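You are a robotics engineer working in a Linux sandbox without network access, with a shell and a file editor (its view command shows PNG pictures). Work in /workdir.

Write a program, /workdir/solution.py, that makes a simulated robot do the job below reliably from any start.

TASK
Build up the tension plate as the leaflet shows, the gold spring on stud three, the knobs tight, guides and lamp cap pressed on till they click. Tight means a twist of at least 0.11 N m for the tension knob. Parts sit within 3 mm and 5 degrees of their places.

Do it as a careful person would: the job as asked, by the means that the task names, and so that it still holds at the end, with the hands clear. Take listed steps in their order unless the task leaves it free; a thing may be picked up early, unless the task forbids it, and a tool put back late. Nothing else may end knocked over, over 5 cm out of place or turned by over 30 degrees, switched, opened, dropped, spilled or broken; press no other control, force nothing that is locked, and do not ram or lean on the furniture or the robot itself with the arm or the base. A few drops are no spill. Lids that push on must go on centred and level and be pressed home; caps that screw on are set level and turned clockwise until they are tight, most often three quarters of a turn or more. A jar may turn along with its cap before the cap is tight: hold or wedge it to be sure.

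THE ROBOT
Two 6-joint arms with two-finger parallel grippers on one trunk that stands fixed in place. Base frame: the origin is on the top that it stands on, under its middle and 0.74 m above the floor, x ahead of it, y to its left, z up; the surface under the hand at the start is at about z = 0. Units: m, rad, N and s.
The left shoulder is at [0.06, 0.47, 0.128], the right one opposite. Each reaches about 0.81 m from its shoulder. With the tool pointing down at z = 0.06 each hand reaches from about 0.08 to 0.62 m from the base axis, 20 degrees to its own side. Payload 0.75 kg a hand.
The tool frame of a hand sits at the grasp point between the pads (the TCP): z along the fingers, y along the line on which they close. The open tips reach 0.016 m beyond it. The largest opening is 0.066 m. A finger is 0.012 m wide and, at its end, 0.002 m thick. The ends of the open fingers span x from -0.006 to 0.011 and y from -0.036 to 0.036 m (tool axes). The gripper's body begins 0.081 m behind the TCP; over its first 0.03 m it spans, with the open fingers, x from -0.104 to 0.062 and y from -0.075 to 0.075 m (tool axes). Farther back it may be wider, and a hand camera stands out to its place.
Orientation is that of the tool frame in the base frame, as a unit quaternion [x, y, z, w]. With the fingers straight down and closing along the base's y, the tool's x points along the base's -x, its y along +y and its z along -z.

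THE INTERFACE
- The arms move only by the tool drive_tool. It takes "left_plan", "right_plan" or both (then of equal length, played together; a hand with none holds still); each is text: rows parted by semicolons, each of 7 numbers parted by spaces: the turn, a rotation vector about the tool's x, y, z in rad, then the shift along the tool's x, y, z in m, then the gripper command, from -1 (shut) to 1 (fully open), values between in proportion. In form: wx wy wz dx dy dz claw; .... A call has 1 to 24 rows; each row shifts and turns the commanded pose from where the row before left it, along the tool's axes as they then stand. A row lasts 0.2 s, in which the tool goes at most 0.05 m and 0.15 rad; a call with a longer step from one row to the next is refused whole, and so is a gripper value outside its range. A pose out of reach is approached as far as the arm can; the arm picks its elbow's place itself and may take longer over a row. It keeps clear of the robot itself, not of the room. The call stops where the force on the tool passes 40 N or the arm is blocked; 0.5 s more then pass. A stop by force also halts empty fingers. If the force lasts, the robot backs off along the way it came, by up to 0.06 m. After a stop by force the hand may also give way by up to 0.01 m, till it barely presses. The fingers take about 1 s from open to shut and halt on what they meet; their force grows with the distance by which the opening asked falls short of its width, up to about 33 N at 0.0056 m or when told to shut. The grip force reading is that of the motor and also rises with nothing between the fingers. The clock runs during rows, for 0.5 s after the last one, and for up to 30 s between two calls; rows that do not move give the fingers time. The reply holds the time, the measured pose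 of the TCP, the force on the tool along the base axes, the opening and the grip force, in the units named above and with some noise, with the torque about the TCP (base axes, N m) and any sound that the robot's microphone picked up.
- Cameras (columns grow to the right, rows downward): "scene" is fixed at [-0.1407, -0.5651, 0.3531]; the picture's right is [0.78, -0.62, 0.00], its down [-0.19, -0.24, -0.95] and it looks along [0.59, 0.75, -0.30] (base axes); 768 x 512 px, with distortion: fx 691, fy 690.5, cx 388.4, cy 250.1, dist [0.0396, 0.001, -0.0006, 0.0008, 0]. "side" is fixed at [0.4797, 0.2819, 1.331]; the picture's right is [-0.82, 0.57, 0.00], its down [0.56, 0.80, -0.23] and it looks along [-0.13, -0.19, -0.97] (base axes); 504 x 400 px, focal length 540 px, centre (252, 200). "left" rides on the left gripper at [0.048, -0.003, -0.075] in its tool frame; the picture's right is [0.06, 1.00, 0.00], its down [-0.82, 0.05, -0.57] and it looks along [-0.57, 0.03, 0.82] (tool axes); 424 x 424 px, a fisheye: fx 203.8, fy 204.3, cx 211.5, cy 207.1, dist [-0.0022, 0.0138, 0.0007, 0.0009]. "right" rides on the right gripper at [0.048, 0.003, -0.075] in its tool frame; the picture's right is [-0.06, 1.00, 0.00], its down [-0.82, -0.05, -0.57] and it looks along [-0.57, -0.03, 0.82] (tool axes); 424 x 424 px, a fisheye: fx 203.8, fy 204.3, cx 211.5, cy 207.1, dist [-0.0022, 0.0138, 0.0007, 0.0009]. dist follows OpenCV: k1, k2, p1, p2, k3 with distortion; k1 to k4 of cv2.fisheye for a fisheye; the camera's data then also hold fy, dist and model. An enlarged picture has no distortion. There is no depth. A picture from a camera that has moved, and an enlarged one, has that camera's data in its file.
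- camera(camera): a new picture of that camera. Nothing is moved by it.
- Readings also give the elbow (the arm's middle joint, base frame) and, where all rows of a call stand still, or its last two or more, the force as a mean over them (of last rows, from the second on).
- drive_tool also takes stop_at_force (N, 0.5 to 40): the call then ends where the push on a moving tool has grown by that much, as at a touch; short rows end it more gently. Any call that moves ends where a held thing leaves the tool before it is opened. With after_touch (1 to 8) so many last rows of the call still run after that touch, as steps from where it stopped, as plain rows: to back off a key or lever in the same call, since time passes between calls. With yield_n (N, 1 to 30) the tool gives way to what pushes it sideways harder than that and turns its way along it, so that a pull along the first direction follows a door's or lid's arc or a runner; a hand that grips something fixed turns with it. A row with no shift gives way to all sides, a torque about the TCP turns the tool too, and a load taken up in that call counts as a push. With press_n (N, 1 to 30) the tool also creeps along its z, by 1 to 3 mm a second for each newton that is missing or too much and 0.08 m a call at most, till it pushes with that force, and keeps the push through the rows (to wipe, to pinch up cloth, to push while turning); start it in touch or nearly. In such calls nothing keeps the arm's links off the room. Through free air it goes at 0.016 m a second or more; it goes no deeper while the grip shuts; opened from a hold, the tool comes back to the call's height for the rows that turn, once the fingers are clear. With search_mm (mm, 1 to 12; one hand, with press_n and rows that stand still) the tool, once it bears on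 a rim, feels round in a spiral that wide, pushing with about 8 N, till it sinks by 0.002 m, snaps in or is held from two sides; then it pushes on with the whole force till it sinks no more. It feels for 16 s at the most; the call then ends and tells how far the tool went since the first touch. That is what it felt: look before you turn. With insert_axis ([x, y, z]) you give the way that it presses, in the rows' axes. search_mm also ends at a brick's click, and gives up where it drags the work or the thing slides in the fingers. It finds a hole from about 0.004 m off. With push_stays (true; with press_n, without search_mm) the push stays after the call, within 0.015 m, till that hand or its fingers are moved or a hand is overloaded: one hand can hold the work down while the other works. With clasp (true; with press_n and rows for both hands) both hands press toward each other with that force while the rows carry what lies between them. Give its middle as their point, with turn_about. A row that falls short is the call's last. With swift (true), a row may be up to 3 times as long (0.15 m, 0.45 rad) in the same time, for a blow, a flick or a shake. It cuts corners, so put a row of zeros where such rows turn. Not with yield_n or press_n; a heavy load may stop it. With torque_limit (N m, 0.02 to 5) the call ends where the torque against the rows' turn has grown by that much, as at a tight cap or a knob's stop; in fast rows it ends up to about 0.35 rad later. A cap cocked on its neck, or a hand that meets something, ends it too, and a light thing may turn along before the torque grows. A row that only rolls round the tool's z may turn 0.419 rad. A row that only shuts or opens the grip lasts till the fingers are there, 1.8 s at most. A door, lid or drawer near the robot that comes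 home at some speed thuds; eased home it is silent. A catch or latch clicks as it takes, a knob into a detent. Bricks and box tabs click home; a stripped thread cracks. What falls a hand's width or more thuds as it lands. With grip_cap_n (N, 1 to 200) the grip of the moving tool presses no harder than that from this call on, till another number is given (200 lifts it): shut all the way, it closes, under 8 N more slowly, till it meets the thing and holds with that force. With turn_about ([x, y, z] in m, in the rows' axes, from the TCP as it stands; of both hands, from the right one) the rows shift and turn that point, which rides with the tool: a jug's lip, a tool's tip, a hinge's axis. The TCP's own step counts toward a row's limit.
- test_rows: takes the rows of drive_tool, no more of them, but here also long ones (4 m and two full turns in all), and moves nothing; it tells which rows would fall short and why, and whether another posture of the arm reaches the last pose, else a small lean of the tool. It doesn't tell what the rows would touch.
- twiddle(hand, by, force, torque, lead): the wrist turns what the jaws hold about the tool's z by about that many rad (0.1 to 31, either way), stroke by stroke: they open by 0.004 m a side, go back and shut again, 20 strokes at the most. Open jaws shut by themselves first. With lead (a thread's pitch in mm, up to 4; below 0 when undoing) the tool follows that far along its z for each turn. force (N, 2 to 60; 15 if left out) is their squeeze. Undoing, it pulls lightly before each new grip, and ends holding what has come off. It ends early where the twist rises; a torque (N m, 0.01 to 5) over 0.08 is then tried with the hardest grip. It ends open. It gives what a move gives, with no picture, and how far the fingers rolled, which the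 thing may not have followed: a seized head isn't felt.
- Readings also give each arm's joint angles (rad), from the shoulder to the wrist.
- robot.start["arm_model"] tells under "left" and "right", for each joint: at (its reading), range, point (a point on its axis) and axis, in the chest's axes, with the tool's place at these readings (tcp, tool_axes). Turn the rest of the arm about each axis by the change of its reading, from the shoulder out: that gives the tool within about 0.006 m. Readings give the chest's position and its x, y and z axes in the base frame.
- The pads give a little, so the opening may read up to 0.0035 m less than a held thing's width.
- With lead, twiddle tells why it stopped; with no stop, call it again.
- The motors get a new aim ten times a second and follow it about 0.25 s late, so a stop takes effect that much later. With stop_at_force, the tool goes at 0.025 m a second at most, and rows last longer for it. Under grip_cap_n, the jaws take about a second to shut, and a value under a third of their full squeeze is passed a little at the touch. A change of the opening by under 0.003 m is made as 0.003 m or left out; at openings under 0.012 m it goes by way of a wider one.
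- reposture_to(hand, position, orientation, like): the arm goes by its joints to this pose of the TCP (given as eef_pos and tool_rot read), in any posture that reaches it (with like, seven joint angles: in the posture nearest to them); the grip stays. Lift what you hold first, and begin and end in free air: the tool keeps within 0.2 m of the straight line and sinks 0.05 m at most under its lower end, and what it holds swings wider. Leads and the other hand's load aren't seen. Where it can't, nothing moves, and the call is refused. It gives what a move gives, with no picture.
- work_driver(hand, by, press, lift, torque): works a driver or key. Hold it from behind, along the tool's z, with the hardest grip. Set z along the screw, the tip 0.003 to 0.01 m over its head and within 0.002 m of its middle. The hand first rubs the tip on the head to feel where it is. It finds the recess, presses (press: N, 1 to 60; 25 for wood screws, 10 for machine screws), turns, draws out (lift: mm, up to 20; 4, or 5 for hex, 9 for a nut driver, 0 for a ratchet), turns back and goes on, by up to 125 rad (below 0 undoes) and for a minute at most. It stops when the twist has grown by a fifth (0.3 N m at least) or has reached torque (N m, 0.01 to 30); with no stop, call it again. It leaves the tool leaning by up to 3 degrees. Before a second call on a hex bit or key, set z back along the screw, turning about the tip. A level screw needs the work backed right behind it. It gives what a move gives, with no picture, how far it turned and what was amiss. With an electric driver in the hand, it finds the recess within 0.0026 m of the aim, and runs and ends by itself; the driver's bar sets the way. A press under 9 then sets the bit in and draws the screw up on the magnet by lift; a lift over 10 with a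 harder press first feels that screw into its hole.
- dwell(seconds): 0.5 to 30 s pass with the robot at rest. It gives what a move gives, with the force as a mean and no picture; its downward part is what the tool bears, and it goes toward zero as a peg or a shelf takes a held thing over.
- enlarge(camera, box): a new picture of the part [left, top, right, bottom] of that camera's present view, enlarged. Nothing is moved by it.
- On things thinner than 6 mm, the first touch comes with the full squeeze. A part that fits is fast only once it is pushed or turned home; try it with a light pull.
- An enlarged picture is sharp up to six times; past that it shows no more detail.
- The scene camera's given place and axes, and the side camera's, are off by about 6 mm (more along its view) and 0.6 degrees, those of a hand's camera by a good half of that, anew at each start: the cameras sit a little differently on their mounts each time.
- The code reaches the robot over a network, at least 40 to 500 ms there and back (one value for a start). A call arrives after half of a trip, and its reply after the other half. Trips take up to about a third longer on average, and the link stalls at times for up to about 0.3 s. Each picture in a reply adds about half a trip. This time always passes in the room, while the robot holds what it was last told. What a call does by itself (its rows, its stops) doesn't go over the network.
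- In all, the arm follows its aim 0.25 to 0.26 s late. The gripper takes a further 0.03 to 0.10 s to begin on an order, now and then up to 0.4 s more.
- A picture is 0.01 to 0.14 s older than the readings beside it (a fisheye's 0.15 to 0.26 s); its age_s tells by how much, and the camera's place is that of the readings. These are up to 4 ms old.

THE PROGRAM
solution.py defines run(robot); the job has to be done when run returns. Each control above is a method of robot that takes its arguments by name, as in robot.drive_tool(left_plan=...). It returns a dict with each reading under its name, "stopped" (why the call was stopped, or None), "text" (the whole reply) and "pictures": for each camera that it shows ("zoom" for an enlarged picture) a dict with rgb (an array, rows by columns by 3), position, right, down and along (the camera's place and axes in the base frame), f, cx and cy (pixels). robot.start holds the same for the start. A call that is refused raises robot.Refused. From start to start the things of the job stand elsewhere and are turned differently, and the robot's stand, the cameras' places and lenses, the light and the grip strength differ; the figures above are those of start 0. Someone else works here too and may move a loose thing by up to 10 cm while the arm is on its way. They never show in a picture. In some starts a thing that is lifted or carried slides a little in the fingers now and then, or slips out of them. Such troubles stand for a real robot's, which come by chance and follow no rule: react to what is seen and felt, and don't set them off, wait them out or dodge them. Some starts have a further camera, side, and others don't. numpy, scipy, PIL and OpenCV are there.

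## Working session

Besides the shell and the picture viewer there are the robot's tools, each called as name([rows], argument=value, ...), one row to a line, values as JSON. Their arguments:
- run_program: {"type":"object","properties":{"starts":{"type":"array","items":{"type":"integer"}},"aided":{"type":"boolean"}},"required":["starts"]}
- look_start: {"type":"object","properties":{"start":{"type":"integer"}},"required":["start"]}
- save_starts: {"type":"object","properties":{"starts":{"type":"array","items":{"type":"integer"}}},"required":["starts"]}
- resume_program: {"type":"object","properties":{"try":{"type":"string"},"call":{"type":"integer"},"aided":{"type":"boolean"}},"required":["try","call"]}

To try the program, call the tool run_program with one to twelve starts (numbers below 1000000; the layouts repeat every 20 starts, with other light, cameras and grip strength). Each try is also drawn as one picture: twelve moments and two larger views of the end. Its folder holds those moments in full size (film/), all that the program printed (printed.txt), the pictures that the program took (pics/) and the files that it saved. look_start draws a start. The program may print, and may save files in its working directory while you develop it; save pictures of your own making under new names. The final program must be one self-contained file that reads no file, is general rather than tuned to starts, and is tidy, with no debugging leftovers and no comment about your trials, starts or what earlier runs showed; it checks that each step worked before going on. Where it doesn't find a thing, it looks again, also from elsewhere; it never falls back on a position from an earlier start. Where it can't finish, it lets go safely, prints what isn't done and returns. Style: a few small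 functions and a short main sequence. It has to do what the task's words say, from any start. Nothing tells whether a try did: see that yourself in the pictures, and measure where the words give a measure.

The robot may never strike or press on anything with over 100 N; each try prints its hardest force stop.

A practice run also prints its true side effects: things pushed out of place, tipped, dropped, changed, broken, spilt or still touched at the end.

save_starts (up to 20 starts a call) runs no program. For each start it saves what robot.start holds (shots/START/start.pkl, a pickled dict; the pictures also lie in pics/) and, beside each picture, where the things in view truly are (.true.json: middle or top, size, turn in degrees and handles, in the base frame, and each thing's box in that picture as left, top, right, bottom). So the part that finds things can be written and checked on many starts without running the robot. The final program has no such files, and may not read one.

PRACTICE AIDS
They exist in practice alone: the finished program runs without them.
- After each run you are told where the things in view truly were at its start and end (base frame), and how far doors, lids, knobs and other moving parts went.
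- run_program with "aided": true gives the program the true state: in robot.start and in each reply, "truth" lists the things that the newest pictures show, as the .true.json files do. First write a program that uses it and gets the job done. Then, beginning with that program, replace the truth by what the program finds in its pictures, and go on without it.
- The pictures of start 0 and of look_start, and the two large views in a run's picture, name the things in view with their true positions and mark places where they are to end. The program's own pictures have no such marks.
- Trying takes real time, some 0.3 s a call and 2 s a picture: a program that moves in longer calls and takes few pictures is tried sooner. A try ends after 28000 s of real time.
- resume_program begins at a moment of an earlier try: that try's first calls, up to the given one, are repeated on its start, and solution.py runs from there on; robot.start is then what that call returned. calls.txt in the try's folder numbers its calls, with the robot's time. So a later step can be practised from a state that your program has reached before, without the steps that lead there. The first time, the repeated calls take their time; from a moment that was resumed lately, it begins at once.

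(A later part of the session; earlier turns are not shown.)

View /workdir/tmp/o.png

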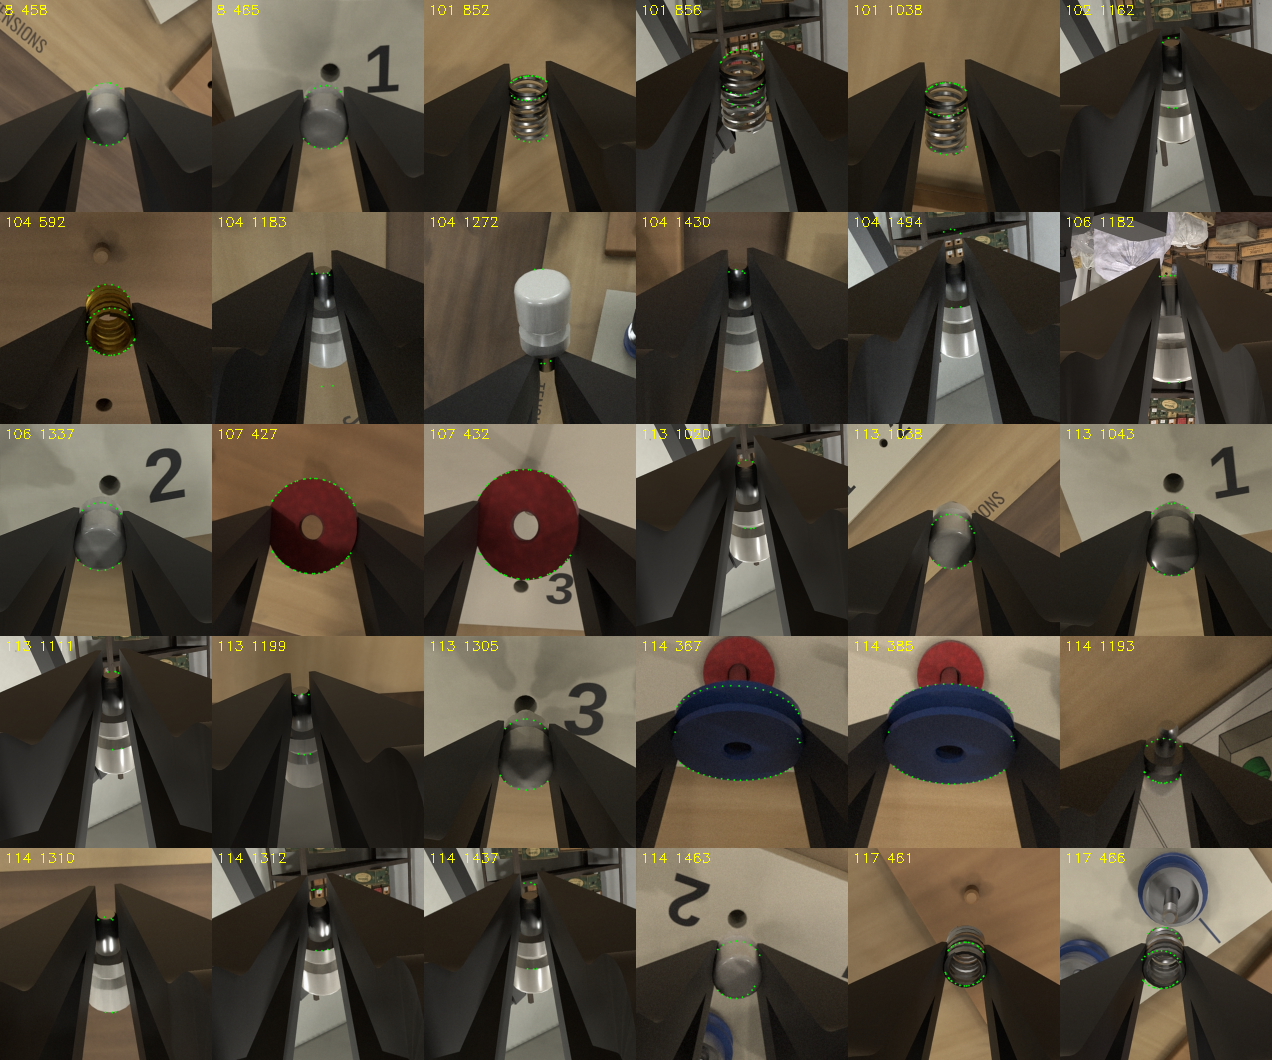

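```bash
cd /workdir && ls dev tmp | head -100 && wc -l dev/*.py && cat build.sh
```

```text
dev:
a_geom.py
b_arm.py
c_fit.py
d_calib.py
e_parts.py
exp1.py
exp10.py
exp11.py
exp2.py
exp3.py
exp4.py
exp5.py
exp6.py
exp7.py
exp8.py
exp9.py
f_plan.py
g_hand.py
h_job.py
kin0.py
kin1.py
vis0.py
vis1.py
x_dbg.py
y_exp.py

tmp:
Ts.pkl
a.png
an1.py
an2.py
an3.py
an4.py
an5.py
an6.py
an7.py
an8.py
an9.py
b.png
c1.png
c1.py
c1.txt
c13.png
c2.png
c2.py
c3.py
c4.py
c6.png
calib.pkl
cases.pkl
d7.py
dev_bak1
dev_bak2
dev_bak3
dev_bak4
ed.py
f1.py
f2.py
j1.py
j2.py
k1.py
k2.py
l1.py
l1a.txt
l1b.txt
l2.py
l3.py
l4.py
lib.py
m1.py
m2.py
mont.py
o.png
o1.png
o2.png
o3.png
order.py
p1.py
p2.py
p3.py
p4.py
p5.py
p6.py
p7.py
plot.py
q1.py
q2.py
q3.py
q4.py
r1.py
r2.py
s1.py
s2.py
s3.py
se.py
sl.py
sp.py
sp2.py
sp3.py
    99 dev/a_geom.py
   322 dev/b_arm.py
   138 dev/c_fit.py
   115 dev/d_calib.py
   273 dev/e_parts.py
    11 dev/exp1.py
    57 dev/exp10.py
    16 dev/exp11.py
    37 dev/exp2.py
    13 dev/exp3.py
    27 dev/exp4.py
    65 dev/exp5.py
    43 dev/exp6.py
    11 dev/exp7.py
    22 dev/exp8.py
    25 dev/exp9.py
   192 dev/f_plan.py
   220 dev/g_hand.py
   307 dev/h_job.py
    61 dev/kin0.py
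   107 dev/kin1.py
    16 dev/vis0.py
    59 dev/vis1.py
    87 dev/x_dbg.py
    16 dev/y_exp.py
  2339 total
#!/bin/bash
cat dev/[a-h]_*.py dev/x_dbg.py "$@" > solution.py && python3 -m py_compile solution.py
```

```bash
cd /workdir && cat dev/a_geom.py dev/b_arm.py
```

```text
from collections import namedtuple
from copy import copy
from itertools import cycle, product

import cv2
import numpy as np
from scipy.spatial.transform import Rotation

UP = np.array([0., 0., 1.])
DOWN = np.diag([-1., 1., -1.])      # tool axes with the fingers straight down
GRIP = np.array([.0034, 0., .016])  # middle of the fingertips in the tool frame
YAWS = np.arange(-12, 12) * np.pi / 12


# ---------------------------------------------------------------- geometry

def frame(R=None, p=(0, 0, 0)):
    T = np.eye(4)
    if R is not None:
        T[:3, :3] = R
    T[:3, 3] = p
    return T


def rot(v):
    return cv2.Rodrigues(np.asarray(v, float))[0]


def rotvec(R):
    return Rotation.from_matrix(R).as_rotvec()


def inv(T):
    return frame(T[:3, :3].T, -T[:3, :3].T @ T[:3, 3])


def carry(T, points):
    """Points given in the frame T, in its parent's frame; T may be a stack of poses."""
    if T.ndim > 2:
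        return points @ T[..., :3, :3].swapaxes(-1, -2) + T[..., None, :3, 3]
    return np.asarray(points) @ T[:3, :3].T + T[:3, 3]


def nudge(T, x):
    """T shifted by x[:3] and turned by x[3:] in its own axes."""
    return T @ frame(rot(x[3:6]), x[:3])


def gap(A, B):
    """The nudge that takes A to B."""
    D = inv(A) @ B
    return np.r_[D[:3, 3], rotvec(D[:3, :3])]


def raised(T, height):
    return frame(p=UP * height) @ T


def turned(T, v, about):
    """T turned by the base-frame rotation vector v about a base-frame point."""
    R = rot(v)
    return frame(R, about - R @ about) @ T


def unit(v):
    return v / (np.linalg.norm(v, axis=-1, keepdims=True) + 1e-12)


def angle(a, b):
    return np.arctan2(np.linalg.norm(np.cross(a, b)), np.dot(a, b))


def flat_distance(a, b):
    return np.linalg.norm((np.asarray(a) - b)[..., :2], axis=-1)


def hanging(p, yaw=0., pitch=0.):
    """Tool pose with the fingers down at p."""
    return frame(rot(UP * yaw) @ DOWN @ rot([0, pitch, 0]), p)


def cube(middle, half):
    return middle + half * np.array(list(product((-1, 1), repeat=3)))


def spread(shift, turn):
    """Covariance of a pose that is uncertain by these shifts and turns."""
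    return np.diag(np.r_[np.ones(3) * shift, np.ones(3) * turn] ** 2)


def solve(residual, x, steps=4):
    """Gauss-Newton on a vector of residuals; returns x and its information matrix."""
    for _ in range(steps):
        r = residual(x)
        J = np.array([(residual(x + 1e-6 * e) - r) / 1e-6 for e in np.eye(len(x))]).T
        x = x - np.linalg.solve(J.T @ J, J.T @ r)
    return x, J.T @ J


# ---------------------------------------------------------------- pictures

class View:
    """One picture of a hand camera, with the joint readings it was taken at."""

    def __init__(self, arm, picture):
        self.arm, self.lens = arm, picture
        self.rgb = cv2.GaussianBlur(picture['rgb'].astype(np.float32), (0, 0), .6)
        self.read = arm.ik(camera_pose(picture) @ inv(arm.given_mount), arm.read)

    @property
    def tool(self):
        return self.arm.fk(self.read + self.arm.offset)

    @property
    def eye(self):
        return self.tool @ self.arm.mount

    def sample(self, uv, image=None):
        image = self.rgb if image is None else image
        at = np.asarray(uv, np.float32).reshape(-1, uv.shape[-2], 2)
        out = cv2.remap(image, at[..., 0], at[..., 1], cv2.INTER_CUBIC, borderMode=cv2.BORDER_REPLICATE)
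        return out.reshape(uv.shape[:-1] + image.shape[2:])

    def shows(self, P):
        uv = project(self.lens, P)
        size = np.array(self.rgb.shape[1::-1])
        return np.all((uv > 4) & (uv < size - 5), axis=-1) & (unit(P)[..., 2] > .5)

    def plan(self, T, xs, ys):
        """The picture spread on the xy plane of the base-frame pose T, and where it is valid."""
        X, Y = np.meshgrid(xs, ys)
        P = carry(inv(self.eye) @ T, np.dstack([X, Y, 0 * X]))
        return self.sample(project(self.lens, P)), self.shows(P)


def camera_pose(picture):
    axes = np.array([picture['right'], picture['down'], picture['along']]).T
    return frame(Rotation.from_matrix(axes).as_matrix(), picture['position'])


def project(lens, P):
    """Pixels of camera-frame points."""
    centre = [lens['cx'], lens['cy']]
    if lens.get('model') != 'fisheye':
        return P[..., :2] / np.maximum(P[..., 2:], 1e-6) * lens['f'] + centre
    r = np.linalg.norm(P[..., :2], axis=-1, keepdims=True) + 1e-12
    t = np.arctan2(r, P[..., 2:])
    t = t * (1 + sum(k * t ** (2 * i + 2) for i, k in enumerate(lens['dist'])))
    return P[..., :2] / r * t * [lens['f'], lens['fy']] + centre


# ---------------------------------------------------------------- arms

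JOINTS = [0, 1, 3, 4, 5, 6]
SLACK = np.array([4, 10, 5, 4, 3, 5]) * 1e-3  # how far friction lets each joint trail its command
STIFFNESS = np.array([80, 265, 227, 60, 90, 15])  # of each joint, N m per rad
UPPER_ARM, FOREARM, HAND = .3058, .3, .2
STRETCH = .599                                 # longest distance from shoulder to wrist
SAFE = .125                                    # TCP height at which a held part clears the work
BODY = np.array([[x, y, z] for z in (-.081, -.14) for side in (-1, 1) for x, y in
                 [(-.104, .03 * side), (-.07, .03 * side), (-.03, .075 * side), (.03, .075 * side), (.062, .03 * side),
                  (.083 * side - .021, 0)]])


def finger_points(opening, backs):
    """Points on the outside of the fingers at these distances from their tips, in the tool frame."""
    return np.array([GRIP + [(.005 + .25 * back) * i, (opening / 2 + .002 + .4 * back) * j, -back]
                     for back in backs for i in (-1, 1) for j in (-1, 0, 1)])


def room_around(T):
    """How far the gripper's body stays from the leaflets, the trunk, the bench and the clutter at its ends."""
    x, y, z = np.moveaxis(carry(T, BODY), -1, 0)
    return np.min([.53 + .25 * z - x, np.hypot(x, y) - .06, z - .035, np.maximum(.33 - np.abs(y), z - .07)], (0, -1))


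class Arm:
    """An arm, moved in true poses: its readings corrected by the calibrated joint offsets."""

    def __init__(self, robot, side):
        self.robot, self.side, self.sign = robot, side, 1 if side == 'left' else -1
        model, chest = robot.start['arm_model'][side], np.array(robot.start['chest position'])
        self.home = np.array(model['at'])[JOINTS]
        self.points = np.array(model['point'])[JOINTS] + chest
        self.axes = unit(np.array(model['axis'])[JOINTS])
        self.limits = np.array(model['range'])[JOINTS]
        axes = Rotation.from_matrix(np.array(model['tool_axes']).T).as_matrix()
        self.home_tool = frame(axes, model['tcp'] + chest)
        self.shoulder = self.points[1]
        self.mirror = np.array([-self.sign, 1, 1, -self.sign, 1, -self.sign])
        self.lens = robot.start['pictures'][side]
        self.given_mount = self.mount = inv(self.home_tool) @ camera_pose(self.lens)
        self.offset, self.lead, self.claw = np.zeros(6), np.zeros(6), 1.
        self.load, self.clicks = None, 0
        self.note(robot.start)

    def fk(self, q, jacobian=False):
        T, axes, points = np.eye(4), [], []
        for axis, point, turn in zip(self.axes, self.points, q - self.home):
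            axes.append(T[:3, :3] @ axis)
            points.append(carry(T, point))
            R = rot(axis * turn)
            T = T @ frame(R, point - R @ point)
        T = T @ self.home_tool
        if not jacobian:
            return T
        return T, np.vstack([np.cross(axes, T[:3, 3] - points).T, np.transpose(axes)])

    def ik(self, T, q):
        for _ in range(60):
            F, J = self.fk(q, True)
            miss = np.r_[T[:3, 3] - F[:3, 3], rotvec(T[:3, :3] @ F[:3, :3].T)]
            if np.abs(miss).max() < 1e-6:
                break
            step = np.linalg.solve(J.T @ J + 1e-7 * np.eye(6), J.T @ miss)
            q = q + step * min(1, .3 / np.abs(step).max())
        return q

    def wrist(self, T):
        return T[..., :3, 3] - HAND * T[..., :3, 2] - self.shoulder

    def leaned(self, T, reach=STRETCH, about=GRIP):
        """T, leaned about one of its points just so far that the wrist is within reach of the shoulder."""
        tips = carry(T, about)
        for _ in range(200):
            if np.linalg.norm(self.wrist(T)) <= reach:
                break
            T = turned(T, .004 * unit(np.cross(T[:3, 2], tips - self.shoulder)), tips)
        return T

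    def rough_postures(self, poses):
        """The elbow-up joint angles of an ideal arm for a stack of poses."""
        x, y, z = self.wrist(poses).T
        bend = np.arccos(np.clip((x * x + y * y + z * z - UPPER_ARM ** 2 - FOREARM ** 2) / (2 * UPPER_ARM * FOREARM), -1, 1))
        heading = np.arctan2(y, x)
        pitch = np.arctan2(np.hypot(x, y), z) + np.arctan2(UPPER_ARM * np.sin(bend), FOREARM + UPPER_ARM * np.cos(bend))
        M = Rotation.from_euler('ZY', np.c_[heading, pitch]).inv().as_matrix() @ poses[:, :3, :3]
        return np.c_[heading, pitch - bend - .196, bend + .196, np.arctan2(M[:, 1, 2], M[:, 0, 2]),
                     np.arccos(np.clip(M[:, 2, 2], -1, 1)), np.arctan2(M[:, 2, 1], -M[:, 2, 0])] * self.mirror

    def allows(self, q, margin):
        read = q - self.offset
        inside = np.all((read > self.limits[:, 0] + margin) & (read < self.limits[:, 1] - margin), axis=-1)
        return inside & (q[..., 4] > .15 + margin) & (np.abs(q[..., 3]) < 2.1 - margin)

    def posture(self, T):
        """The joint angles for T, or None if it is out of reach."""
        if np.linalg.norm(self.wrist(T)) > STRETCH + 1e-4:
            return None
        q = self.ik(T, self.rough_postures(T[None])[0])
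        return q if self.allows(q, .03) and np.abs(gap(self.fk(q), T)).max() < 1e-4 else None

    def strain(self, poses):
        """How hard each pose is for this arm: 0 is easy, and it is infinite out of reach."""
        stretch, q = np.linalg.norm(self.wrist(poses), axis=-1), self.rough_postures(poses)
        cost = np.maximum(stretch - .54, 0) / .01 + np.maximum(stretch - .575, 0) / .002 + np.maximum(.8 - q[:, 4], 0) / .08
        return np.where((stretch < .594) & self.allows(q, .25), cost, np.inf)

    def note(self, reply):
        self.reply = reply
        self.clicks += 'snap' in str(reply.get('heard'))
        T = frame(Rotation.from_quat(self.reading('tool_rot')).as_matrix(), self.reading('eef_pos'))
        self.read = self.ik(T, np.array(self.reading('joint angles'))[JOINTS])

    def reading(self, name):
        return self.reply[f'{self.side}_{name}']

    @property
    def q(self):
        return self.read + self.offset

    @property
    def pose(self):
        return self.fk(self.q)

    @property
    def wrench(self):
        return np.r_[self.reply.get(f'{self.side}_mean force', self.reading('ft_force')), self.reading('moment')]

    def push(self, way=-UP):
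        """The force with which the hand bears this way."""
        return -way @ self.reading('ft_force')

    def drive(self, rows, hold=0, **options):
        """Play rows of (turn, shift) and then stand still for `hold` rows."""
        rows = list(rows) + [np.zeros(6)] * hold
        plan = ';'.join(' '.join(f'{x:.4f}' for x in (*row, self.claw)) for row in rows)
        self.note(self.robot.drive_tool(**{f'{self.side}_plan': plan}, **options))
        if self.load is not None and 'left the tool' in str(self.reply['stopped']):
            raise Trouble(f'a part slipped out of the {self.side} hand')
        return self.reply['stopped']

    def follow(self, path, **options):
        """Go through a list of postures, leading each joint by its friction."""
        for first in range(0, len(path), 22):
            command, last, lead, rows = self.fk(self.read + self.lead), self.read, self.lead.copy(), []
            for q in path[first:first + 22]:
                q = q - self.offset
                lead += np.clip(4 * np.abs(q - last) / SLACK, 0, 1) * (.9 * SLACK * np.sign(q - last) - lead)
                step, last = gap(command, self.fk(q + lead)), q
                step = np.round(step / max(1, np.linalg.norm(step[:3]) / .049, np.linalg.norm(step[3:]) / .148), 4)
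                command = nudge(command, step)
                rows.append(np.roll(step, 3))
            stopped = self.drive(rows, hold=2 * (first + 22 >= len(path)), **options)
            self.lead = np.clip(last + lead - self.read, -SLACK, SLACK) * (not stopped)
            if stopped:
                return stopped

    def line(self, start, goal):
        """Postures that take the TCP straight from one posture to another."""
        a, b = self.fk(start)[:3, 3], self.fk(goal)[:3, 3]
        turn = np.abs(goal - start)
        n = int(max(np.linalg.norm(b - a) / .03, turn.sum() / .17, turn.max() / .09)) + 1
        path = []
        for t in np.arange(1, n) / n:
            q = start + (goal - start) * t
            path.append(self.ik(self.leaned(frame(self.fk(q)[:3, :3], a + (b - a) * t)), q))
        return path + [goal]

    def path(self, *poses):
        """Postures that lead through the poses on straight lines."""
        path = [self.q]
        for T in poses:
            q = self.posture(self.leaned(T))
            if q is None:
                raise Trouble(f'a pose is out of the {self.side} arm\'s reach')
            path += self.line(path[-1], q)
        return path[1:]

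    def move(self, *poses):
        self.must(self.follow(self.path(*poses)))

    def travel(self, T):
        """Go to T by way of a height that clears everything on the bench."""
        here = self.pose
        ends = [raised(P, max(SAFE - P[2, 3], 0)) for P in (here, T)]
        path = self.path(*ends, T)
        if min(room_around(self.fk(q)) for q in path) < min(0, room_around(here), room_around(T)) - .002:
            inner = [frame(P[:3, :3], np.clip(P[:3, 3], [.23, -1, .17], [.4, 1, 1])) for P in ends]
            path = self.path(ends[0], *inner, ends[1], T)
        self.must(self.follow(path))

    def must(self, stopped):
        if stopped:
            raise Trouble(f'the {self.side} arm was {stopped}')

    def shift(self, by, rows=1, hold=1, **options):
        """Move the TCP by a small base-frame vector without any commanded turn."""
        _, true = self.fk(self.q, True)
        T, read = self.fk(self.read, True)
        turn = np.linalg.solve(np.vstack([true[:3], read[3:]]), np.r_[by, 0, 0, 0])
        step = T[:3, :3].T @ read[:3] @ turn
        aim = self.read + self.lead + turn
        steps = np.diff(np.round(np.outer(np.arange(rows + 1) / rows, step), 4), axis=0)
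        stopped = self.drive([np.r_[0, 0, 0, s] for s in steps], hold, **options)
        self.lead = np.clip(aim - self.read, -SLACK, SLACK) * (not stopped)
        return stopped

    def close_in(self, point, goal, gaps, force=None, way=-UP):
        """Bring a point of the tool frame along `way` to each of these gaps (mm) from the goal, steering as it goes.
        Tells whether it met a resistance of this force."""
        free, options = self.push(way), {'stop_at_force': force} if force else {}
        for left in gaps:
            miss = goal - carry(self.pose, point)
            ahead, aside = max(miss @ way - left / 1000, 0), miss - way * (miss @ way)
            if ahead > .0006 or np.linalg.norm(aside) > .0007:
                if self.shift(way * ahead + .7 * aside, rows=2, **options) or self.push(way) - free > (force or 15):
                    return True
        return False

    def bear(self, force, point, free, sink=0.):
        """Press straight down at a point of the tool frame with this force above the `free` wrench, and go `sink`
        deeper if the work gives way. This is commanded by the joint torques that it takes, since a plain command
        downward would also push sideways."""
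        T, J = self.fk(self.read, True)
        wanted = free + force * np.r_[UP, np.cross(T[:3, :3] @ point, UP)]
        turn = J.T @ (self.wrench - wanted) / STIFFNESS + np.linalg.solve(J, [0, 0, -sink, 0, 0, 0])
        self.lead = np.zeros(6)
        return self.drive([np.roll(gap(T, self.fk(self.read + turn)), 3) / 3] * 3, hold=3)

    def creep(self, force, way, **options):
        """Creep along a base-frame direction until the hand bears with this force."""
        self.lead = np.zeros(6)
        self.drive([], hold=8, press_n=force, insert_axis=(way @ self.pose[:3, :3]).tolist(), **options)

    def roll(self, by, step=.4, sink=0., **options):
        rows = int(abs(by) / step) + 1
        return self.drive([np.r_[0, 0, by, 0, 0, sink] / rows] * rows, hold=2, **options)

    def withdraw(self, by):
        """Leave along a base-frame vector, slowly at first."""
        self.move(*(frame(p=by * t) @ self.pose for t in (.04, .08, .14, .22, .35, .6, 1)))

    def set_jaws(self, opening, force=200):
        self.claw = float(np.clip(opening / .033 - 1, -1, 1))
        rest, self.lead = gap(self.fk(self.read + self.lead), self.fk(self.read)), np.zeros(6)
        self.drive([np.roll(rest, 3)], hold=6, grip_cap_n=force)
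        return self.reading('opening')

    def park(self):
        rest = hanging([.3, .45 * self.sign, .26])
        if np.linalg.norm(gap(self.pose, rest)[:3]) > .03:
            self.travel(rest)

    def look(self, points=None, margin=6):
        """A picture: the whole view, or enlarged on these base-frame points."""
        if points is None:
            view = View(self, self.robot.camera(camera=self.side)['pictures'][self.side])
        else:
            uv = project(self.lens, carry(inv(self.pose @ self.mount), points))
            middle, half = (uv.min(0) + uv.max(0)) / 2, max(np.ptp(uv, axis=0).max() / 2 + margin, 30)
            box = np.clip([*(middle - half), *(middle + half)], 0, 424)
            view = View(self, self.robot.enlarge(camera=self.side, box=box.tolist())['pictures']['zoom'])
        self.lead, self.read = np.clip(self.lead + self.read - view.read, -SLACK, SLACK), view.read
        return view


class Trouble(Exception):
    """A step did not go as planned."""
```

```bash
cd /workdir && cat dev/e_parts.py
```

```text
# ---------------------------------------------------------------- the parts

class Kind:
    """A round part. Its outline and the circles on its top and bottom are given as (radius, height) in mm from the
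    end that goes down; hold is the height at which the fingertips take it, tone its colour as `tones` gives it."""

    def __init__(self, name, colour, tone, outline, top, bottom, hold):
        self.name, self.colour, self.tone, self.hold = name, colour, np.array(tone), hold / 1000
        self.rings = [(r / 1000, h / 1000, side) for side, rings in ((1, top), (-1, bottom)) for r, h in rings]
        self.outline = np.array([(0, outline[0][1]), *outline, (0, outline[-1][1])]) / 1000
        self.radius, self.height = self.outline.max(0)
        self.middle, self.opening = UP * self.height / 2, 2 * self.radius + .014

    def edges(self, eye, width=1.):
        """Points and tangents of the edges that are seen from `eye`, all in the part's own frame.
        Of a part between the fingers only this width along y is seen."""
        points, tangents = self.silhouette(eye)
        a = np.linspace(0, 2 * np.pi, 60, endpoint=False)
        for r, h, side in self.rings:
            if angle(eye - UP * h, UP * side) < 1:
                points = np.vstack([points, np.c_[r * np.cos(a), r * np.sin(a), h + 0 * a]])
                tangents = np.vstack([tangents, np.c_[-np.sin(a), np.cos(a), 0 * a]])
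        seen = np.abs(points[:, 1]) < width / 2
        return points[seen], tangents[seen]

    def silhouette(self, eye):
        (r, h), rho, phi = self.outline.T, np.hypot(*eye[:2]), np.arctan2(eye[1], eye[0])
        nr, nh = unit(np.c_[np.diff(h), -np.diff(r)]).T
        rows = []
        for k in range(1, len(r) - 1):
            a = np.linspace(0, 2 * np.pi, int(r[k] * 7000), endpoint=False)
            facing = [nr[j] * (rho * np.cos(a) - r[k]) + nh[j] * (eye[2] - h[k]) for j in (k - 1, k)]
            rows += [(r[k], h[k], b, nr[k - 1] + nr[k], nh[k - 1] + nh[k], -np.sin(phi + b), np.cos(phi + b), 0)
                     for b in a[facing[0] * facing[1] < 0]]
            graze = (r[k] - nh[k] * (eye[2] - h[k]) / nr[k]) / rho if abs(nr[k]) > .01 else 2
            if abs(graze) < 1:
                n = int(np.hypot(r[k + 1] - r[k], h[k + 1] - h[k]) * 1000 * min(1, 1.5 * rho / np.linalg.norm(eye)))
                rows += [(r[k] + (r[k + 1] - r[k]) * t, h[k] + (h[k + 1] - h[k]) * t, b, nr[k], nh[k],
                          -nh[k] * np.cos(phi + b), -nh[k] * np.sin(phi + b), nr[k])
                         for b in (np.arccos(graze), -np.arccos(graze)) for t in (np.arange(n) + .5) / max(n, 1)]
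        rows = np.array(rows)
        c, s = np.cos(phi + rows[:, 2]), np.sin(phi + rows[:, 2])
        points, tangents = np.c_[rows[:, 0] * c, rows[:, 0] * s, rows[:, 1]], rows[:, 5:]
        rays = unit(points - eye)
        out = unit(np.cross(rays, tangents))
        side = np.sign((out * np.c_[rows[:, 3] * c, rows[:, 3] * s, rows[:, 4]]).sum(1))[:, None]
        beside = (points + .0002 * out * side)[:, None] + rays[:, None] * np.arange(-.03, .03, .0005)[:, None]
        free = ~(np.hypot(beside[..., 0], beside[..., 1]) < np.interp(beside[..., 2], h[1:-1], r[1:-1], 0, 0)).any(1)
        return points[free], (tangents * side)[free]


WASHER = Kind('felt washer', 'red', (.94, -.09, -.85), [(13, 0), (13, 4)], [(13, 4)], [(13, 0)], -1.5)
DISC = Kind('tension disc', 'blue', (-.33, -.62, -.85), [(16, 0), (16, .6), (13, 4), (16, 7.4), (16, 8)], [(16, 8)], [(16, 0)], -1)
SEAT = Kind('spring seat', 'neutral', (0, -.08, -.5), [(13, 0), (13, 8)], [(13, 8), (3.3, 2.1)], [(13, 0), (3.6, 0)], 0)
SPRING = Kind('silver spring', 'neutral', (.08, .08, -.85), [(5.95, .7), (5.95, 17.3)], [(5.95, 17.3)], [(5.95, .7)], 9.5)
GOLD = Kind('gold spring', 'gold', (.37, 1.2, -1.4), [(5.95, .7), (5.95, 17.3)], [(5.95, 17.3)], [(5.95, .7)], 9.5)
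KNOB = Kind('tension knob', 'neutral', (0, -.07, -1.4), [(12, 0), (12, 15.5), (10.1, 18.5)], [(10.1, 18.5)], [(12, 0), (3.6, 0)], 5)
GUIDE = Kind('thread guide', 'neutral', (0, -.05, .05), [(2, 0), (2.7, 1), (2.7, 10), (6.5, 10.01), (6.5, 14), (4.9, 16),
                                                        (6.5, 18), (6.5, 26.1), (5.7, 26.9)], [], [], 14)
CAP = Kind('lamp cap', 'green', (-.96, .7, -.95), [(9.5, 0), (9.5, 9), (8.75, 13.8), (6.1, 17.1), (3.1, 19.2)],
           [(8.75, 13.8)], [(9.5, 0), (6.5, 0)], 4)
COILS = Kind('envelope of a spring', None, None, [(5, .1), (5.9, 1.2), (5.9, 16.8), (5, 17.9)], [], [], 0)
SPRINGS = (SPRING, GOLD)
EITHER_WAY_UP = (WASHER, DISC, *SPRINGS)
LYING = [np.array([np.cos(yaw), np.sin(yaw), 0]) for yaw in YAWS]
TILTED = [np.array([np.sin(tilt) * np.cos(yaw), np.sin(tilt) * np.sin(yaw), np.cos(tilt)]) for tilt in np.radians(np.arange(10, 180, 16))
          for yaw in np.linspace(0, 2 * np.pi, round(22 * np.sin(tilt)), endpoint=False)]


def tones(view, rgb):
    """Log colour ratios red/green and green/blue and the log brightness, all relative to the plate's."""
    L = np.log(np.maximum(rgb, 0) / view.arm.white + .02)
    return L[..., 0] - L[..., 1], L[..., 1] - L[..., 2], L.mean(-1)


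def colour_masks(a, b):
    masks = {'red': (a > .65) & (b < .25), 'blue': b < -.35, 'green': (a < -.35) & (b > .15),
             'gold': (b > .7) & (a < .55) & (a > 0)}
    wood = cv2.medianBlur(np.clip((a + b) * 400, 70, 200).astype(np.uint8), 61) / 400
    tinted = cv2.dilate((masks['blue'] | masks['green']).astype(np.uint8), np.ones((9, 9)))
    masks['neutral'] = (a + b < .42 * wood) & (tinted == 0)
    return masks


def name_blob(colour, width, length, shade):
    """The kind of part that a blob of this colour, size (mm) and brightness against its ground is."""
    if colour == 'neutral':
        if shade < -.27 and width > 16:
            return KNOB
        if width > 21:
            return SEAT
        return GUIDE if shade > .12 and length > 22 else SPRING
    kind = {'red': WASHER, 'blue': DISC, 'green': CAP, 'gold': GOLD}[colour]
    return kind if length > 1400 * kind.radius else None


def spot_parts(view, around=None, reach=.26):
    """Small things that stand out from the wood, as (kind, place, slant of the view on it)."""
    eye, grid = view.eye[:3, 3], np.arange(-reach, reach, .001)
    plane = frame(p=[*(eye if around is None else around)[:2], .02])
    rgb, valid = view.plan(plane, grid, grid)
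    a, b, light = tones(view, rgb)
    found = []
    for colour, mask in colour_masks(a, b).items():
        mask = cv2.morphologyEx((mask & valid).astype(np.uint8), cv2.MORPH_CLOSE, np.ones((3, 3)))
        for contour in cv2.findContours(mask, cv2.RETR_EXTERNAL, cv2.CHAIN_APPROX_NONE)[0]:
            (u, v), size, _ = cv2.minAreaRect(contour)
            if min(size) < 7 or max(size) > 44:
                continue
            blob = cv2.drawContours(np.zeros_like(mask), [cv2.convexHull(contour)], -1, 1, -1)
            ring = cv2.dilate(blob, np.ones((17, 17))) > cv2.dilate(blob, np.ones((7, 7)))
            warmth, ground = np.median((a + b)[blob > 0]), np.median((a + b)[ring])
            if valid[ring].mean() < .8 or not .12 < ground < .7 or abs(warmth - ground) < .17:
                continue
            kind = name_blob(colour, *sorted(size), np.median(light[blob > 0]) - np.median(light[ring]))
            place = carry(plane, [grid[0] + u / 1000, grid[0] + v / 1000, 0])
            if kind:
                found.append((kind, place, angle(place - eye, -UP)))
    return found


def colour_step(inner, outer):
    """How clearly two colours differ; a mere shadow counts little."""
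    d = np.log((np.maximum(outer, 0) + 12) / (np.maximum(inner, 0) + 12))
    light = d.mean(-1, keepdims=True)
    return np.sqrt(np.square(d - light).sum(-1) / .02 ** 2 + (light[..., 0] / .1) ** 2)


def pixels_per_mm(view, T):
    return view.lens['f'] / np.linalg.norm(T[:3, 3]) / 1000


def sight_axes(view, point):
    """Two base-frame directions across the camera's line of sight on a point, and the one along it."""
    sight = unit(point - view.eye[:3, 3])
    across = unit(np.cross(view.eye[:3, 1], sight))
    return np.c_[across, np.cross(sight, across), sight]


def outline_scores(view, kind, poses, shifts, width):
    """How well edges support the part's outline in each of these poses, moved by each of these base-frame shifts.
    Shifts that look the same to within a millimetre are rated together."""
    middle = carry(poses[0], kind.middle)
    axes = sight_axes(view, middle)
    seen = shifts @ axes
    seen = seen[:, :2] / (1 + seen[:, 2:] / np.linalg.norm(middle - view.eye[:3, 3]))
    cells, index = np.unique(np.round(seen, 3) @ [1, 1j], return_inverse=True)
    moves, scores = np.c_[cells.real, cells.imag] @ axes[:, :2].T @ view.eye[:3, :3], []
    for T in inv(view.eye) @ poses:
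        points, tangents = (e[::2] for e in kind.edges(inv(T)[:3, 3], width))
        step = edge_normals(view, T, points, tangents)[1] * max(1, .7 * pixels_per_mm(view, T))
        uv = project(view.lens, carry(T, points) + moves[:, None])
        rating = colour_step(view.sample(uv - step), view.sample(uv + step))
        scores.append((rating / (rating + 6)).mean(1)[index])
    return np.array(scores)


def fit_part(views, kind, pose, doubt, width):
    """Refine a part's base-frame pose on each view in turn; also gives the share of its edges that was found."""
    shares = []
    for view in views:
        T = inv(view.eye) @ pose
        scale = pixels_per_mm(view, T)
        T, doubt, on = fit_edges(view, T, lambda T: kind.edges(inv(T)[:3, 3], width), colour_step, doubt,
                                 [max(1.5, mm * scale, 1.8 * scale * (kind is COILS)) for mm in (1.2, .8, .5, .4)], .08 * scale)
        pose, doubt = view.eye @ T, doubt + spread(.0005, .002)
        shares.append(on.mean())
    return pose, np.mean(shares)


def match_part(views, kind, poses, span, axes=np.eye(3), tilt=(.02, .02), width=1.):
    """The best fit within `span` (along these axes) of any of the poses, and the share of its edges found.
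    The part may be turned by about `tilt` round its x and y."""
    grid = np.stack(np.meshgrid(*[np.arange(-round(s * 1000), round(s * 1000) + 1) / 1000 for s in span]), -1).reshape(-1, 3)
    scores = np.mean([outline_scores(view, kind, poses, grid @ axes.T, width) for view in views], axis=0)
    scores -= .02 * np.square(grid / span).sum(1)
    fits = []
    for k in np.argsort(-scores.max(1))[:4]:
        doubt = spread(0, (*tilt, 1e-4))
        shift = poses[k][:3, :3].T @ axes * np.minimum(np.divide(span, 2), .001)
        doubt[:3, :3] = shift @ shift.T
        fits.append(fit_part(views, kind, frame(p=axes @ grid[scores[k].argmax()]) @ poses[k], doubt, width))
    return max(fits, key=lambda fit: fit[1])


def outlined(views, kind, place):
    """The views and the shape to look for. A spring is too busy to match as it is, so its coils are filled in."""
    if kind not in SPRINGS:
        return views, kind
    views = [copy(view) for view in views]
    for view in views:
        scale = pixels_per_mm(view, inv(view.eye) @ frame(p=place))
        disc, L = cv2.getStructuringElement(cv2.MORPH_ELLIPSE, (int(4 * scale) | 1,) * 2), np.log(np.maximum(view.rgb, 0) + 12)
        busy = (cv2.morphologyEx(L, cv2.MORPH_CLOSE, disc) - cv2.morphologyEx(L, cv2.MORPH_OPEN, disc)).mean(-1)
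        busy = cv2.morphologyEx(np.clip(busy, .1, .3), cv2.MORPH_CLOSE, disc)
        view.rgb = np.dstack([cv2.GaussianBlur(30 + 500 * busy, (0, 0), .3 * scale)] * 3)
    return views, COILS


def locate_part(views, kind, place):
    """The pose of a part that rests in any way near this place, and the share of its edges that was found."""
    def match(axes, tilt, span):
        return match_part(views, shape, [resting(kind, place, axis) for axis in axes], span, tilt=tilt)

    (views, shape), either = outlined(views, kind, place), kind in EITHER_WAY_UP
    level = [([UP] + [-UP] * (not either), (.02, .02)), (LYING[:12] if either else LYING, (.15, .02))]
    fits = [match(*attitudes, (.013, .013, .02)) for attitudes in level]
    place = carry(max(fits, key=lambda fit: fit[1])[0], kind.middle)
    fits += [match(*attitudes, (.004, .004, .006)) for attitudes in level]
    if max(share for _, share in fits) < .7:
        pose, share = match([axis for axis in TILTED if axis[2] > 0 or not either], (.15, .15), (.007, .007, .009))
        fits.append((pose, share - (.2 if shape is COILS else .08)))
    dbg('    fits', np.array([f[1] for f in fits]))
    pose, share = max(fits, key=lambda fit: fit[1])
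    axis = pose[:3, 2] * (-1 if either and pose[2, 2] < 0 else 1)
    axis = UP * np.sign(axis[2]) if abs(axis[2]) > .99 else unit(axis * [1, 1, 0]) if abs(axis[2]) < .1 else axis
    return resting(kind, carry(pose, kind.middle), axis), share


def track_part(view, kind, pose):
    """How far a part has moved across the line of sight from this pose, and the share of its edges that was found."""
    middle = carry(pose, kind.middle)
    seen, share = match_part(*outlined([view], kind, middle), [pose], (.006, .006, .0004), sight_axes(view, middle))
    return carry(seen, kind.middle) - middle, share


def locate_load(view, kind, load, opening):
    """The tool-frame pose of a held part, which may have slid or swung between the pads from this one,
    and the share of its edges that was found."""
    def match(swings, tilt):
        poses = [view.tool @ turned(load, [0, by, 0], GRIP - .004 * UP) for by in swings]
        pose, share = match_part([view], kind, poses, (.0004, .005, .0004), axes, (.01, tilt), opening)
        return inv(view.tool) @ pose, share

    sight = unit(carry(view.tool @ load, kind.middle) - view.eye[:3, 3])
    axes = np.c_[view.tool[:3, 1], np.cross(sight, view.tool[:3, 1]), sight]
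    fit = match([0], .02)
    swung = match(np.arange(-6, 7) * .12, .06) if fit[1] < .6 else fit
    return swung if swung[1] > fit[1] + .15 else fit


def looks_like(views, kind, pose):
    """Whether the pictures show the part's colour, and a spring's coils, where it would be in this pose."""
    colours = []
    for view in views:
        T = inv(view.eye) @ pose
        inside = .7 * kind.edges(inv(T)[:3, 3])[0] + .3 * kind.middle
        colours.append(view.sample(project(view.lens, carry(T, inside))))
    miss = (np.median(tones(views[0], np.vstack(colours)), axis=1) - kind.tone) / ((.2, .2, .6) + np.abs(kind.tone) * (.3, .4, 0))
    dbg('    tone', miss)
    return np.abs(miss).max() < 1 and (kind not in SPRINGS or shows_coils(views, pose))


def shows_coils(views, pose):
    return np.mean([coil_texture(view, pose) for view in views]) > .028


def coil_texture(view, pose):
    """How much fine detail there is where a spring in this pose would show its coils."""
    T = inv(view.eye) @ pose
    grey, scale = np.log(np.maximum(view.rgb, 0) + 10).mean(-1), pixels_per_mm(view, T)
    detail = np.abs(cv2.GaussianBlur(grey, (0, 0), .15 * scale) - cv2.GaussianBlur(grey, (0, 0), .45 * scale))
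    a, h = np.meshgrid(np.arctan2(*inv(T)[1::-1, 3]) + np.linspace(-1, 1, 15), np.linspace(.002, .016, 30))
    return np.median(view.sample(project(view.lens, carry(T, np.dstack([.0058 * np.cos(a), .0058 * np.sin(a), h]))), detail))


def resting(kind, place, axis):
    """The pose of a part with its middle at `place` and its upper end along `axis`."""
    side = unit(np.cross(UP, axis)) if abs(axis[2]) < .99 else np.array([0., 1., 0.])
    R = np.c_[np.cross(side, axis), side, axis]
    return frame(R, place - R @ kind.middle)
```

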